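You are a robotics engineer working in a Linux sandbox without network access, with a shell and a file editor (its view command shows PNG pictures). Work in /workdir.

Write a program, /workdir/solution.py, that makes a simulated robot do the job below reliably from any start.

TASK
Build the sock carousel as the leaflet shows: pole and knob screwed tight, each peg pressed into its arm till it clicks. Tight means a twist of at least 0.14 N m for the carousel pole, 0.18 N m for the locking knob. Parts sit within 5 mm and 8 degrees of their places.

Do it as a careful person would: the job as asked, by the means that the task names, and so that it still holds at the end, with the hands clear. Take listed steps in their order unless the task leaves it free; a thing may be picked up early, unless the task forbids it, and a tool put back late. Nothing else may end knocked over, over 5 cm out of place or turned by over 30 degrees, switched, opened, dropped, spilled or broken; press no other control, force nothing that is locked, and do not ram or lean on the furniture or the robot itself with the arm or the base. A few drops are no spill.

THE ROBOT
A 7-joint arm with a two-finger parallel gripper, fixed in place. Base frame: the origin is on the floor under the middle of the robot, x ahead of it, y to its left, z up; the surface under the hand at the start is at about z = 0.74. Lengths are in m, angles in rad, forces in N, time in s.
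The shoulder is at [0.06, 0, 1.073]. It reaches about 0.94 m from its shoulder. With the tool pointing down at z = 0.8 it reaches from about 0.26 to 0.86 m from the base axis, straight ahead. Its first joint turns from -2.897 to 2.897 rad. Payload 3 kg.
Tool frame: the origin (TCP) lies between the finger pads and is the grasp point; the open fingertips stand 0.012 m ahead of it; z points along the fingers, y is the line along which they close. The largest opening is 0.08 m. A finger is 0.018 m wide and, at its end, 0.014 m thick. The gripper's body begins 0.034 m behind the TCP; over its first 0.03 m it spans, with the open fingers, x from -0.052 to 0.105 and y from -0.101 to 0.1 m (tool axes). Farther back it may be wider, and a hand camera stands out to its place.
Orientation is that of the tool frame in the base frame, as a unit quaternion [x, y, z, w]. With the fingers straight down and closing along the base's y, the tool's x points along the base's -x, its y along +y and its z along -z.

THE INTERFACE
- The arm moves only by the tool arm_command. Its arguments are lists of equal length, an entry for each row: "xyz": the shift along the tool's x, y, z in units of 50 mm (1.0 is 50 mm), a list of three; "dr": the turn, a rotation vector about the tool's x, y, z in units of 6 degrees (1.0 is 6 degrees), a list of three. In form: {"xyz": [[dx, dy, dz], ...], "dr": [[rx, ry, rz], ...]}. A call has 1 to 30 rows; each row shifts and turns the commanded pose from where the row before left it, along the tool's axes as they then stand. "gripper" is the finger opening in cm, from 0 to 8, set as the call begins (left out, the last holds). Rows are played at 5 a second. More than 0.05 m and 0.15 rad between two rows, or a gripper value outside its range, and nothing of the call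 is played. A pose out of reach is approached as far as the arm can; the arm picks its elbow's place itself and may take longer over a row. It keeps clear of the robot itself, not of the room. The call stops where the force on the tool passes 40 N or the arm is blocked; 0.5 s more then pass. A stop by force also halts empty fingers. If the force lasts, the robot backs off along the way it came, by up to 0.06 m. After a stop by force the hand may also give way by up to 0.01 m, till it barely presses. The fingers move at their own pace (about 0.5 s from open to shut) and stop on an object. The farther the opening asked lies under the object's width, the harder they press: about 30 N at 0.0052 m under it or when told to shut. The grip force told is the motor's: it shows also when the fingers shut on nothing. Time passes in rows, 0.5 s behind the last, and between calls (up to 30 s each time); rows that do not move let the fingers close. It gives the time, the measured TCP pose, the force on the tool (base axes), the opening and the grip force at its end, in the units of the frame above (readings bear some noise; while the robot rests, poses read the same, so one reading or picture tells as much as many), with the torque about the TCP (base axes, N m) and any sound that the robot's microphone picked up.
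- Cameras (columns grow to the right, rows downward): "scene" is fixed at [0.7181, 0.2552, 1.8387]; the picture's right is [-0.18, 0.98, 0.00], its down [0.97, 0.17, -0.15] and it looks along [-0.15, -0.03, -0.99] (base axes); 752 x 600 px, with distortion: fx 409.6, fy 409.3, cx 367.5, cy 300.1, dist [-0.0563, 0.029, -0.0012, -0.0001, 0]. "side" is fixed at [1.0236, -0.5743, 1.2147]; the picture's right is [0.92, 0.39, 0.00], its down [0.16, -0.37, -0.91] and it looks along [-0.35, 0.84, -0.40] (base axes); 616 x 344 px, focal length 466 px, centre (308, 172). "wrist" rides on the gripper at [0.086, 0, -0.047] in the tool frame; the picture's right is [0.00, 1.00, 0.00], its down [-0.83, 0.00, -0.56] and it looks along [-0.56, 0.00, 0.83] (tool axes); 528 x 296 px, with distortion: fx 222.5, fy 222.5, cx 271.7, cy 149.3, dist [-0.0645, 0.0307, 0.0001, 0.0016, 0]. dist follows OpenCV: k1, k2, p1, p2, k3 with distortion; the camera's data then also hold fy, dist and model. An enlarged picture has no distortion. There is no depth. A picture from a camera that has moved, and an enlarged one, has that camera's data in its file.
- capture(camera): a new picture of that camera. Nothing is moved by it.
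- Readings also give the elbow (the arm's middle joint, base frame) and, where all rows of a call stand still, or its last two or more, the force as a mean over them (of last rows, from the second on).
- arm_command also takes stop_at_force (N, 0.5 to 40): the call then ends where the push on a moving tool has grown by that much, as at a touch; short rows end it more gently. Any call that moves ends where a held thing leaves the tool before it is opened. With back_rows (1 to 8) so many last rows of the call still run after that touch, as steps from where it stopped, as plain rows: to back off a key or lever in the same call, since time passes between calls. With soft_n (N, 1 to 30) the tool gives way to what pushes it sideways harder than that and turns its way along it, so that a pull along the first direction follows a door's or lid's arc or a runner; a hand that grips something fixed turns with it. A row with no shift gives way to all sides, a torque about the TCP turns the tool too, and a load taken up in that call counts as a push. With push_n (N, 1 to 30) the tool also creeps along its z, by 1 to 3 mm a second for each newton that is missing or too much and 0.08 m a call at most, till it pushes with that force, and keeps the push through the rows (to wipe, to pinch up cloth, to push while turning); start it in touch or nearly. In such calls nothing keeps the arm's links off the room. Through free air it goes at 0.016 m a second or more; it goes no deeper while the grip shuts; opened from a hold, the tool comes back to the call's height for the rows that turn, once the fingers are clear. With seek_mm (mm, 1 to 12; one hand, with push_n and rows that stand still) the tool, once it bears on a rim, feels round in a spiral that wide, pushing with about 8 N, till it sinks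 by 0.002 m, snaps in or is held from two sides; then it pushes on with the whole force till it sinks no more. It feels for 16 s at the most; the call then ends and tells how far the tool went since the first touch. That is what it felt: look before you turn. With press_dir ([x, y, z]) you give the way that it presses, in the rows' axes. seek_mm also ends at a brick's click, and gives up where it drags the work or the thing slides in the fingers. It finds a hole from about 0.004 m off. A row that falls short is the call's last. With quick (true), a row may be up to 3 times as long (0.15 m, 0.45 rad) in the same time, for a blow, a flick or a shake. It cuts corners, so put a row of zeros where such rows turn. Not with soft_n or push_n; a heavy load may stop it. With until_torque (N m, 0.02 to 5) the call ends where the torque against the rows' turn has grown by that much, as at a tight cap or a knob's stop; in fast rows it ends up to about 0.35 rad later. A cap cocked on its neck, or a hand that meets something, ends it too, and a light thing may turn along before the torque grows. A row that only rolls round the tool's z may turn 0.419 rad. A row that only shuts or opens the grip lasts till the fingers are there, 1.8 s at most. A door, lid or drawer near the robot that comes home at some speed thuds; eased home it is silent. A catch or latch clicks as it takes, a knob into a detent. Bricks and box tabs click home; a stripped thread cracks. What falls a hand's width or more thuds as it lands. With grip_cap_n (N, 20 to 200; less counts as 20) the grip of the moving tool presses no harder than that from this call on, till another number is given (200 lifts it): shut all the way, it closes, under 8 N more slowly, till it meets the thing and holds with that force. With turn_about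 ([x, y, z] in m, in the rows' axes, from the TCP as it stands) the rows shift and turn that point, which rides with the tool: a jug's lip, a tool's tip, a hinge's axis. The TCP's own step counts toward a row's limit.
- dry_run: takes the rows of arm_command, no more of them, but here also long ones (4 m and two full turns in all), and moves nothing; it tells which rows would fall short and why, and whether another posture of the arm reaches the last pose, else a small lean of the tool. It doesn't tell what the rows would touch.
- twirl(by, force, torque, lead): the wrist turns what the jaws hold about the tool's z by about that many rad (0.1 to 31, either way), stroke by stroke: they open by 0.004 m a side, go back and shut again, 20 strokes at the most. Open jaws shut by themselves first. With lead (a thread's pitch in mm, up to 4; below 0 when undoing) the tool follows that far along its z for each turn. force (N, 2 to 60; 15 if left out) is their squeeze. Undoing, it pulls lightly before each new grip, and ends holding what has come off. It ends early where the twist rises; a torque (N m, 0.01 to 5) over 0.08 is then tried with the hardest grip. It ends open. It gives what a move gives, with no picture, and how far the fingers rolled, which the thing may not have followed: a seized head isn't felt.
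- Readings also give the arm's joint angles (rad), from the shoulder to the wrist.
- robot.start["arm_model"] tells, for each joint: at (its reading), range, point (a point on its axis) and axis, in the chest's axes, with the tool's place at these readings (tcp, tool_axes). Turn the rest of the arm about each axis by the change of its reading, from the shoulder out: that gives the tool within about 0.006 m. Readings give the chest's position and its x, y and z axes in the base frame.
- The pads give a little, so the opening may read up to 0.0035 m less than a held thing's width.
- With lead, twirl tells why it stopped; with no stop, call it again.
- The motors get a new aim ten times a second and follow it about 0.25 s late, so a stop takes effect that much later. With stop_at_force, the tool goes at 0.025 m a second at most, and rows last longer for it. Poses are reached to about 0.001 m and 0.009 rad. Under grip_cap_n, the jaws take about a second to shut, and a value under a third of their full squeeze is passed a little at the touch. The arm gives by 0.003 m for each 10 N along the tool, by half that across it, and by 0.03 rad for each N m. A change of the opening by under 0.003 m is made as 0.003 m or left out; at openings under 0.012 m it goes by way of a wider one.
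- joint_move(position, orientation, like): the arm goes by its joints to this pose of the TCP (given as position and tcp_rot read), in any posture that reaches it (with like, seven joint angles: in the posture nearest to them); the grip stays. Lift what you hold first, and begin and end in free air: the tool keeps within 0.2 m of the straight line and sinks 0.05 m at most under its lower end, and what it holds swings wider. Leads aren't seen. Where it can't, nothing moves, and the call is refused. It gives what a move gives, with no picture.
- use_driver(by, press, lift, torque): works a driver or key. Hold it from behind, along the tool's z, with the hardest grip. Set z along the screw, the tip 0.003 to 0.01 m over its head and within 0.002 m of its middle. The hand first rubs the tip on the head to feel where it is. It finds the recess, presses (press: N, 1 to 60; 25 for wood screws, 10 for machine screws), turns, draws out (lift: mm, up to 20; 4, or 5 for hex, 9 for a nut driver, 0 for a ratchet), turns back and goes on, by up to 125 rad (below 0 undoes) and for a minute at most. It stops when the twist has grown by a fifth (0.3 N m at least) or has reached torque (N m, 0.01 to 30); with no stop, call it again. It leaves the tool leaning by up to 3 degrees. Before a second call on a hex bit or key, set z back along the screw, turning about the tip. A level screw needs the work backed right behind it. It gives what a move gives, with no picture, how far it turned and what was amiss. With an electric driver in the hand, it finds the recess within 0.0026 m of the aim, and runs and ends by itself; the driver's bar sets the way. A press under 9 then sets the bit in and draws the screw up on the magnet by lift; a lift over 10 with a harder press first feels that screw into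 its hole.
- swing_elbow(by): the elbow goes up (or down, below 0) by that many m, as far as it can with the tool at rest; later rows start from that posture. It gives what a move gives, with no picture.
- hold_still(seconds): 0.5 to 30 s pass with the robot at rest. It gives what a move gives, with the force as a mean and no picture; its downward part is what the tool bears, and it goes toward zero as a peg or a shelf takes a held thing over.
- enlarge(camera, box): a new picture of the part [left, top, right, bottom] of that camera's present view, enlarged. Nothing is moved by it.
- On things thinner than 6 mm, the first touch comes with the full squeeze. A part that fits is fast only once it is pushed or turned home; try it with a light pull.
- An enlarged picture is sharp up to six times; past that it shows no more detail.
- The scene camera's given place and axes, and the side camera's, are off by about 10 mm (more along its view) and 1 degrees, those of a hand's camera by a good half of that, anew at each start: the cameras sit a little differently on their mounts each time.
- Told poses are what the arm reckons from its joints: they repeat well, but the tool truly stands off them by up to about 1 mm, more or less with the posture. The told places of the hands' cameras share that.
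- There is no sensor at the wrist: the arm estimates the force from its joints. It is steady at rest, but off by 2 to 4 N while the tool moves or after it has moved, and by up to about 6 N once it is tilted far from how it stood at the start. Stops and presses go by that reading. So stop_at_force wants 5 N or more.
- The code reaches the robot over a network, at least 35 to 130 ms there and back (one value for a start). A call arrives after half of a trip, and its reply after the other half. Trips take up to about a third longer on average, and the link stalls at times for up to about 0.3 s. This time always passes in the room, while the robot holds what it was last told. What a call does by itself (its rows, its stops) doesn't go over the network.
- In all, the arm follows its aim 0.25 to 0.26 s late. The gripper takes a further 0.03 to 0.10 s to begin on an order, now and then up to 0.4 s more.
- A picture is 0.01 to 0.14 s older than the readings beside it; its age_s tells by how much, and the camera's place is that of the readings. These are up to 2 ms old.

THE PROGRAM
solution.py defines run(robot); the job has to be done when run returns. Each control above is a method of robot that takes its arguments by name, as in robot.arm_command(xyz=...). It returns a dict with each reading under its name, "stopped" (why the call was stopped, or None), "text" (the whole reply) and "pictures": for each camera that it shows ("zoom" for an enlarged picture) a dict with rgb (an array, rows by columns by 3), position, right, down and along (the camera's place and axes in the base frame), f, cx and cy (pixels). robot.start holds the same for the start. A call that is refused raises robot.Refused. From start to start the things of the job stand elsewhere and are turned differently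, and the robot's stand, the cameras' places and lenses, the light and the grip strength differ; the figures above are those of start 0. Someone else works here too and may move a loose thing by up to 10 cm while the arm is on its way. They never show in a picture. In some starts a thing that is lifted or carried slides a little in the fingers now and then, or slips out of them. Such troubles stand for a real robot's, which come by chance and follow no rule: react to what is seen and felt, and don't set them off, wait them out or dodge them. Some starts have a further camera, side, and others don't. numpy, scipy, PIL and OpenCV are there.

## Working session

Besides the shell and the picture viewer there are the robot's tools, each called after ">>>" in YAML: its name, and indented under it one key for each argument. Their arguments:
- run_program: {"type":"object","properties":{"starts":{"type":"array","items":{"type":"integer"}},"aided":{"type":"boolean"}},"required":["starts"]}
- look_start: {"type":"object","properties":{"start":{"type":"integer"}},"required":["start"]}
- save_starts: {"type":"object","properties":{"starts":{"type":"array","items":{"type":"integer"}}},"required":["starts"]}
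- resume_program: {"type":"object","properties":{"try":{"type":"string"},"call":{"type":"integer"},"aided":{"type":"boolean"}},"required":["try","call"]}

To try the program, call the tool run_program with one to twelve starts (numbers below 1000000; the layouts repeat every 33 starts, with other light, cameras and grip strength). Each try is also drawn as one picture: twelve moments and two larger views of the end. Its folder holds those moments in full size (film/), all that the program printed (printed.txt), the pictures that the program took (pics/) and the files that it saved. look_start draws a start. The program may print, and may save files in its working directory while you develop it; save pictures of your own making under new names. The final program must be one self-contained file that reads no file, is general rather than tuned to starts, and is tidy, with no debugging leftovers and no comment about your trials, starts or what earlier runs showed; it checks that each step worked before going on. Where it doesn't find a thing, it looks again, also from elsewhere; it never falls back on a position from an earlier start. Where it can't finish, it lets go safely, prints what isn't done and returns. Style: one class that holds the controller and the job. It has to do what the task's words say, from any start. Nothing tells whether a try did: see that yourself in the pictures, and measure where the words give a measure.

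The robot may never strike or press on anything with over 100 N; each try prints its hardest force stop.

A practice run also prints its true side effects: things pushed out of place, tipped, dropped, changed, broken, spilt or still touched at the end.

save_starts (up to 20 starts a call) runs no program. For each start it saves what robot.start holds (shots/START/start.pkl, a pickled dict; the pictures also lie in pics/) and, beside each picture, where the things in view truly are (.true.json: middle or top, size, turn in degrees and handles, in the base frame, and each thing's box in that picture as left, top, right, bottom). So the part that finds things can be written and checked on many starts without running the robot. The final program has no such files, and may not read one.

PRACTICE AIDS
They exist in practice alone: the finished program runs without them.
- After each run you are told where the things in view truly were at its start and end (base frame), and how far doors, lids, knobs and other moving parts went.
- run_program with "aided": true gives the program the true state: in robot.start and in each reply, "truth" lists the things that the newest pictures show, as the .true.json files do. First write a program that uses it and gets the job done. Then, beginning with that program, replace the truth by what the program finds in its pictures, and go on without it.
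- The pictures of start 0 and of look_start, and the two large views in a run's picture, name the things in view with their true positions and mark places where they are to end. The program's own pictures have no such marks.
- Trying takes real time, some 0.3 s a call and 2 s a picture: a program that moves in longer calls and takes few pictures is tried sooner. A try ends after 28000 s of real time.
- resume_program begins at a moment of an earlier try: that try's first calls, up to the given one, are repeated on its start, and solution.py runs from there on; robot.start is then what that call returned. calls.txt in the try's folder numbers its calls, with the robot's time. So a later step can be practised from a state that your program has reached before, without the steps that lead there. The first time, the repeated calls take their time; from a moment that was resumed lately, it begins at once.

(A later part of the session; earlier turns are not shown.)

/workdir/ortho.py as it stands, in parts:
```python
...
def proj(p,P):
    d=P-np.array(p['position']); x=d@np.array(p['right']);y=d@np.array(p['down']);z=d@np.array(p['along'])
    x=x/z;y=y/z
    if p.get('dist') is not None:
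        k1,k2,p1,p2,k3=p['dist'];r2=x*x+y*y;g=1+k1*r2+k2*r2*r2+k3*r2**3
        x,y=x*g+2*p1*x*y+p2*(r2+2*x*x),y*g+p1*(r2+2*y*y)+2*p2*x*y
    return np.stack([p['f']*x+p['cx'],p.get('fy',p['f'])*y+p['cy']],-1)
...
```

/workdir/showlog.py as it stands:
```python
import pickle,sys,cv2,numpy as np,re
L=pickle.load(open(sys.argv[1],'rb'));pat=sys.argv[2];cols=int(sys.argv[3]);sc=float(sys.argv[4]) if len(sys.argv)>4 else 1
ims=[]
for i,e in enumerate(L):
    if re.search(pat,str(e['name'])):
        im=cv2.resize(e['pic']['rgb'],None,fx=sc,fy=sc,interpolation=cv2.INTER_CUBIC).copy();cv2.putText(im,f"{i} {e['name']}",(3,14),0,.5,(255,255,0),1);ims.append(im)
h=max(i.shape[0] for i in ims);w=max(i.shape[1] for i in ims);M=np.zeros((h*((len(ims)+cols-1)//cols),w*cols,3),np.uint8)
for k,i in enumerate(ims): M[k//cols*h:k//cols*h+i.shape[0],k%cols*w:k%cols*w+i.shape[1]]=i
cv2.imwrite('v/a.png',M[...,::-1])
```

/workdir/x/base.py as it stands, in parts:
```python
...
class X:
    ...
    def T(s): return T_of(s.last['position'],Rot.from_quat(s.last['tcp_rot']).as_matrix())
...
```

```bash
cd /workdir; head -25 runs/004_start3/printed.txt | cut -c1-200; python3 showlog.py runs/004_start3/log.pkl '^(pole|knob|peg|rack|fing)' 4 0.9
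```

```text
jm [0.5  0.25 1.  ] err mm [-0.4  0.4 -0.3] rad [ 0.0013  0.0043 -0.0029] q [0.332, -0.033, 0.185, 2.306, 0.005, 0.874, 0.162] None t 1.4
step [0, 0, 0] 1 0 {} moved [-0.3061 -0.3258 -0.1009] total [-0.0684  0.1879  0.2   ] [ 1.6216  2.3159 -2.5947] [-1.2, 1.4, 1.3] 2.2
step [0, 0, 0] 1 0 {} moved [-0.0936 -0.0346 -0.1002] total [-0.1624  0.1537  0.1   ] [ 1.6216  2.3159 -2.5947] [-1.2, 1.4, 1.2] 3.0
step [0, 0, 0] 1 5 {} moved [-0.0002  0.0002  0.1   ] total [-0.1624  0.1537  0.2   ] [ 1.6216  2.3159 -2.5947] [-1.2, 1.4, 1.2] 4.7
step [0.3, 0, 0] 1 0 {} moved [0. 0. 0.] total [-0.1624  0.1537  0.2   ] [ 1.6216  2.3159 -2.5947] [-1.2, 1.5, 1.2] 5.5
step [0.3, 0, 0] 1 0 {} moved [0. 0. 0.] total [-0.1624  0.1537  0.2   ] [ 1.6216  2.3159 -2.5947] [-1.2, 1.4, 1.2] 6.3
step [0.3, 0, 0] 1 0 {} moved [ 0.7796 -0.6729 -0.0971] total [ 0.6153 -0.521   0.1   ] [ 1.6216  2.3159 -2.5947] [-1.6, 1.4, 0.9] 7.1
step [0.3, 0, 0] 1 0 {} moved [ 0.8357  0.6259 -0.0991] total [1.4524 0.103  0.    ] [ 1.6216  2.3159 -2.5947] [-0.8, 0.4, 0.6] 7.8
step [0.3, 0, 0] 1 0 {} moved [0. 0. 0.] total [1.4524 0.103  0.    ] [ 1.6216  2.3159 -2.5947] [-0.8, 0.4, 0.7] 8.6
step [0, 0.5, 0] 1 2 {} moved [0. 0. 0.] total [1.4524 0.103  0.    ] [ 1.6216  2.3159 -2.5947] [-0.8, 0.5, 0.6] 9.8
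step [0, 0.5, 0] 1 2 {} moved [0.7069 0.6857 0.1005] total [2.1613 0.7866 0.1   ] [ 1.6216  2.3159 -2.5947] [0.1, -1.8, 0.5] 10.9
step [0, 0.5, 0] 1 2 {} moved [-1.0016  0.6977 -0.0035] total [1.1615 1.4869 0.1   ] [ 1.6216  2.3159 -2.5947] [-0.2, 1.3, 1.3] 12.1
step [0, 0.5, 0] 1 2 {} moved [ 0.0002 -0.0002 -0.1   ] total [1.1615 1.4869 0.    ] [ 1.6216  2.3159 -2.5947] [-0.2, 1.2, 1.4] 13.3
step [0, 0, 1] 1 0 {} moved [0.1503 0.1649 1.3001] total [1.3152 1.6493 1.3   ] [ 1.2745  4.2847 -2.5947] [0.7, 1.0, 3.2] 14.1
step [0, 0, 1] 1 0 {} moved [ 0.0642 -0.1864  1.1005] total [1.3836 1.4614 2.4   ] [ 1.6216  2.3159 -2.5947] [2.3, -0.4, 1.6] 14.8
step [0, 0, 1] 1 0 {} moved [-0.1306  0.0611  0.9996] total [1.2555 1.5211 3.4   ] [ 1.2745  4.2847 -2.5947] [1.5, -0.3, 1.5] 15.6
step [20, 0, 0] 1 0 {} moved [20.3215  0.6403  0.4863] total [21.5805  2.1081  3.8   ] [ 1.6216  2.3159 -2.5947] [1.2, -0.7, 0.3] 16.4
step [-20, 0, 0] 1 0 {} moved [-20.0743  -0.4438  -0.8458] total [1.5032 1.7177 3.    ] [ 1.2745  4.2847 -2.5947] [0.7, -0.6, 1.5] 17.1
step [20, 0, 0] 5 3 {} moved [19.8784  0.6898  0.1843] total [21.3839  2.3558  3.1   ] [ 1.6216  2.3159 -2.5947] [-0.6, -1.2, -0.7] 19.3
step [-20, 0, 0] 5 3 {} moved [-20.1948  -0.6993  -0.1457] total [1.1871 1.7091 3.    ] [ 1.6216  2.3159 -2.5947] [-0.9, 0.2, 0.5] 21.5
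step [0, 20, 0] 5 3 {} moved [-0.0924 19.9921  0.1674] total [ 1.147 21.701  3.2  ] [ 1.6216  2.3159 -2.5947] [2.2, 0.3, 0.0] 23.7
step [0, -20, 0] 5 3 {} moved [ -0.1488 -19.3349  -0.169 ] total [0.9476 2.3669 3.    ] [ 1.6216  2.3159 -2.5947] [-1.1, -1.3, 1.8] 25.8
step [0, 0, 30] 1 0 {'stop_at_force': 6} moved [ 0.1959 -0.3859 30.3012] total [ 1.2126  1.9312 33.3   ] [ 1.6216  2.3159 -2.5947] [0.2, -1.1, 1.8] 27.8
step [0, 0, -30] 8 3 {} moved [  0.3958  -0.3557 -30.2986] total [1.5374 1.6237 3.    ] [ 1.6216  2.3159 -2.5947] [1.8, -2.0, 0.2] 30.5
[0.498, 0.251, 0.997]
```

View /workdir/v/a.png

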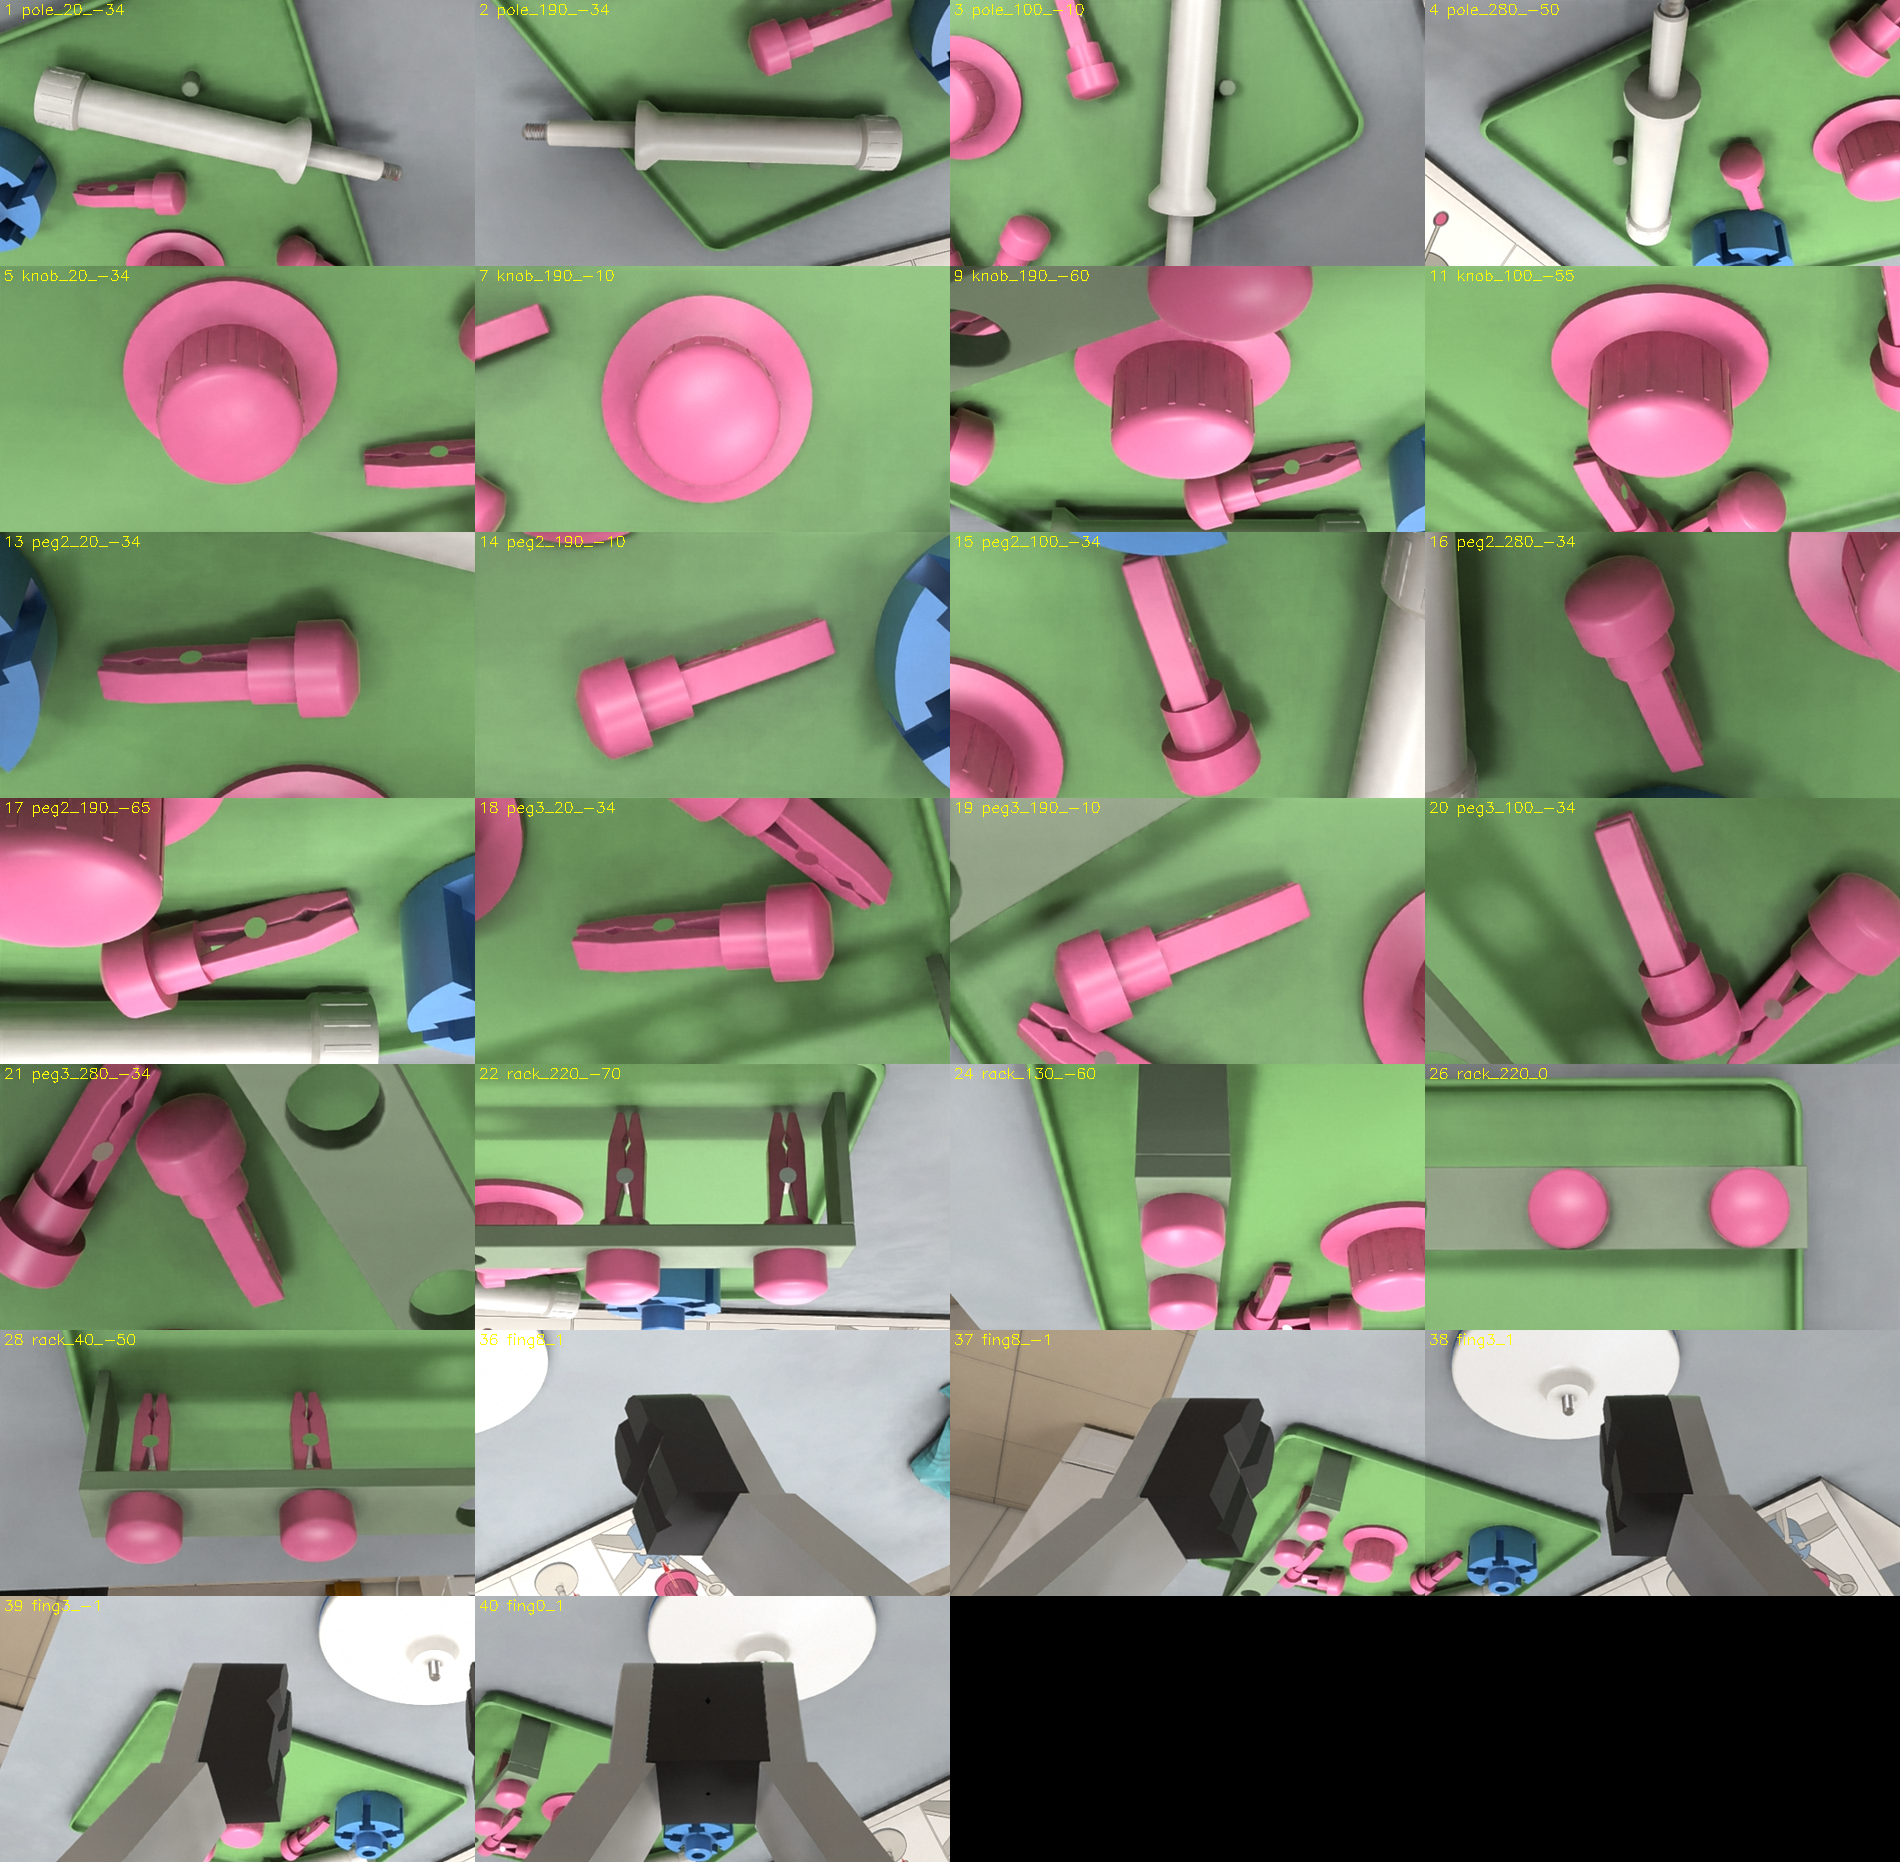

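```bash
cd /workdir; python3 showlog.py runs/004_start3/log.pkl '^(hand)' 2 1.2
```

```text
(no output)
```

View /workdir/v/a.png

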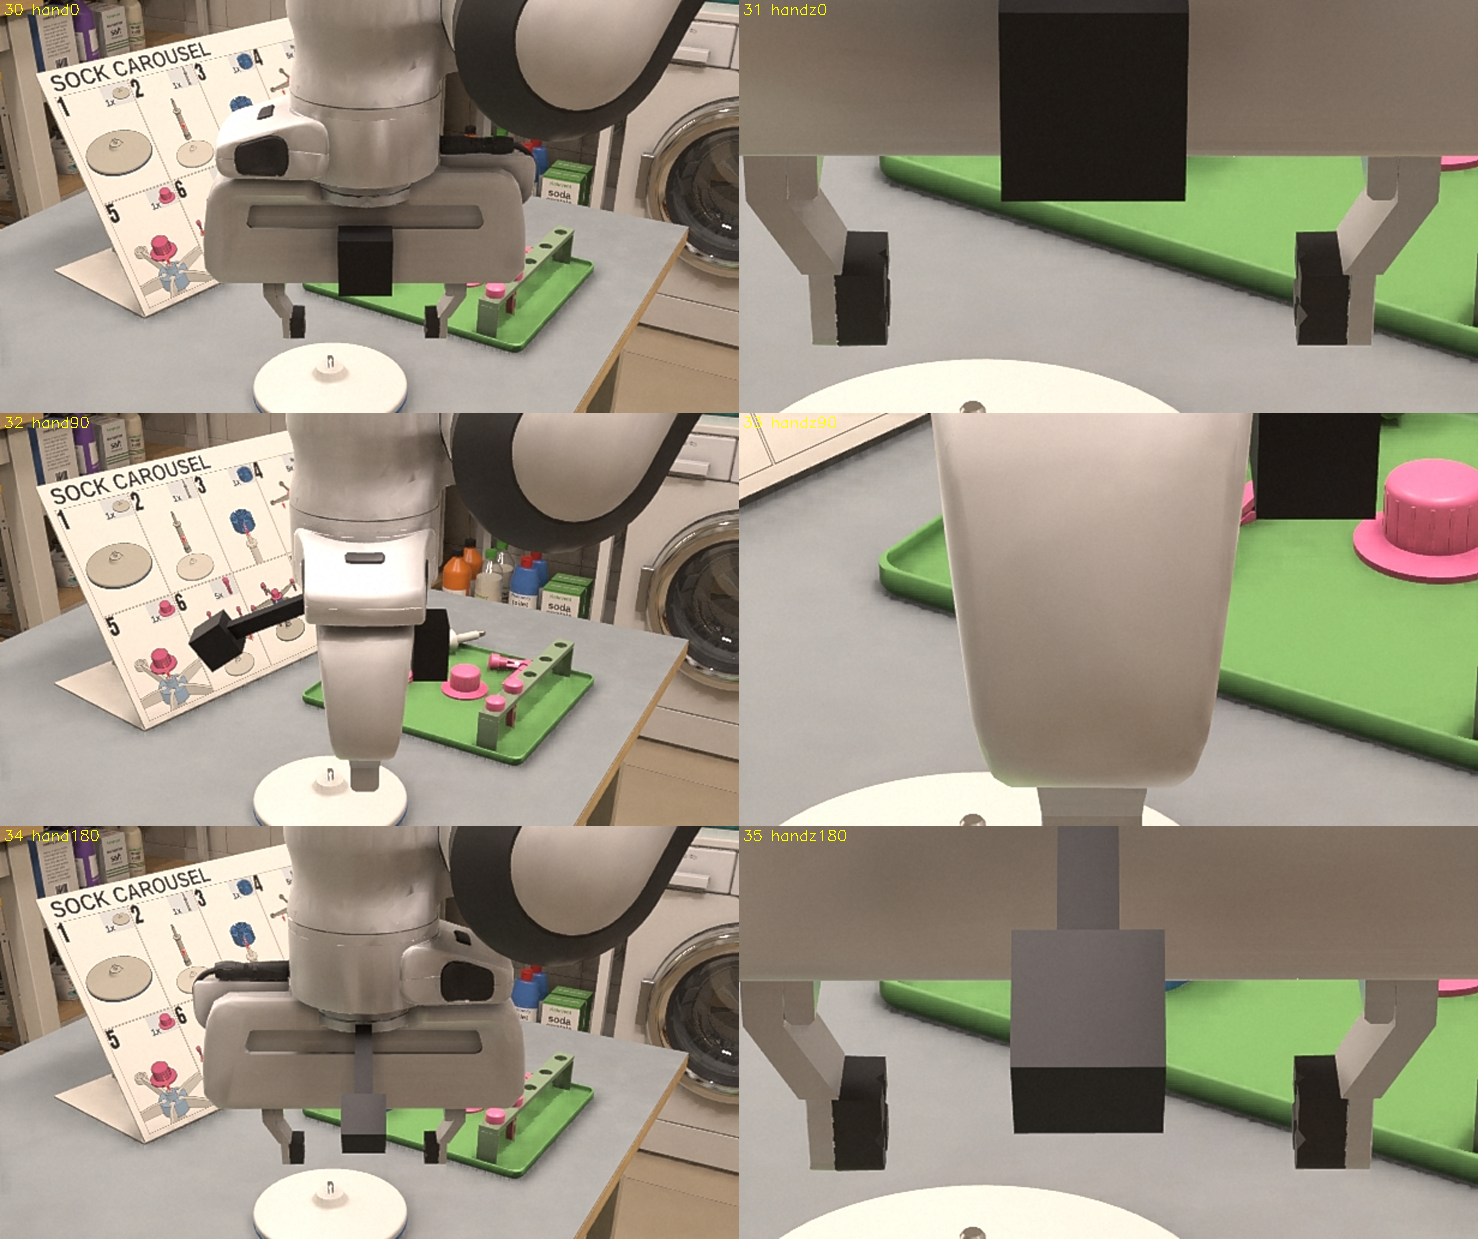

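```bash
cd /workdir; cat > rect.py <<'EOF'
import pickle,cv2,numpy as np
from ortho import proj
def rect(p,c,ex,ey,w,h,res):
    u,v=np.meshgrid(np.arange(int(w/res))*res-w/2,np.arange(int(h/res))*res-h/2)
    P=np.array(c)+u[...,None]*np.array(ex)+v[...,None]*np.array(ey)
    q=proj(p,P).astype(np.float32);im=cv2.remap(p['rgb'],q[...,0],q[...,1],cv2.INTER_CUBIC)
    o=im.copy()
    for k in range(-20,21):
        x=int(round((k*.01+w/2)/res));y=int(round((k*.01+h/2)/res))
        cv2.line(o,(x,0),(x,9999),(255,255,0),1);cv2.line(o,(0,y),(9999,y),(255,255,0),1)
    return cv2.addWeighted(im,.75,o,.25,0)
def ax(d): d=np.radians(d);return np.array([np.cos(d),np.sin(d),0])
def stack(rows):
    W=max(sum(i.shape[1] for i in r) for r in rows);out=[]
    for r in rows:
        H=max(i.shape[0] for i in r);m=np.zeros((H,W,3),np.uint8);x=0
        for i in r: m[:i.shape[0],x:x+i.shape[1]]=i;x+=i.shape[1]
        out.append(m)
    cv2.imwrite('v/a.png',np.vstack(out)[...,::-1])
if __name__=='__main__':
    A=pickle.load(open('runs/003_start0/log.pkl','rb'));B=pickle.load(open('runs/004_start3/log.pkl','rb'));Z=np.array([0,0,1.]);r=1e-4
    stack([[rect(A[12]['pic'],[.374,.433,.76],ax(-30),ax(-120),.16,.04,r)],
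       [rect(B[2]['pic'],[.743,.141,.759],ax(6),ax(-84),.19,.05,r)],
       [rect(A[19]['pic'],[.846,.159,.772],ax(114),ax(24),.08,.07,r),rect(B[14]['pic'],[.685,.178,.752],ax(118),ax(28),.07,.04,r),rect(B[22]['pic'],[.491,.164,.777],ax(-50),-Z,.04,.07,r)]])
EOF
python3 rect.py; python3 - <<'EOF'
import pickle,numpy as np
from scipy.spatial.transform import Rotation as Rot
for s in range(0,20,3):
    st=pickle.load(open(f'/workdir/shots/{s}/start.pkl','rb'));p=st['pictures']['wrist'];R=Rot.from_quat(st['tcp_rot']).as_matrix()
    print(s,(R.T@(p['position']-st['position'])).round(4),(R.T@p['along']).round(4),p['f'],p['cx'],p['cy'],p['dist'])
EOF
```

```text
0 [ 0.0866 -0.0002 -0.0467] [-0.5632  0.0013  0.8263] 222.5 271.7 149.3 [-0.0645  0.0307  0.0001  0.0016  0.    ]
3 [ 0.0863 -0.0005 -0.0465] [-5.603e-01  5.000e-04  8.283e-01] 222.5 271.7 149.3 [-0.0645  0.0307  0.0001  0.0016  0.    ]
6 [ 0.0861 -0.0002 -0.0465] [-5.624e-01 -8.000e-04  8.269e-01] 222.5 271.7 149.3 [-0.0645  0.0307  0.0001  0.0016  0.    ]
9 [ 0.0862  0.     -0.0464] [-5.626e-01  1.000e-04  8.267e-01] 222.5 271.7 149.3 [-0.0645  0.0307  0.0001  0.0016  0.    ]
12 [ 0.0864 -0.0005 -0.0466] [-0.5611  0.0014  0.8278] 222.5 271.7 149.3 [-0.0645  0.0307  0.0001  0.0016  0.    ]
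15 [ 0.0864 -0.0002 -0.0469] [-0.5629  0.0028  0.8266] 222.5 271.7 149.3 [-0.0645  0.0307  0.0001  0.0016  0.    ]
18 [ 0.0862  0.0001 -0.0467] [-5.615e-01 -6.000e-04  8.275e-01] 222.5 271.7 149.3 [-0.0645  0.0307  0.0001  0.0016  0.    ]
```

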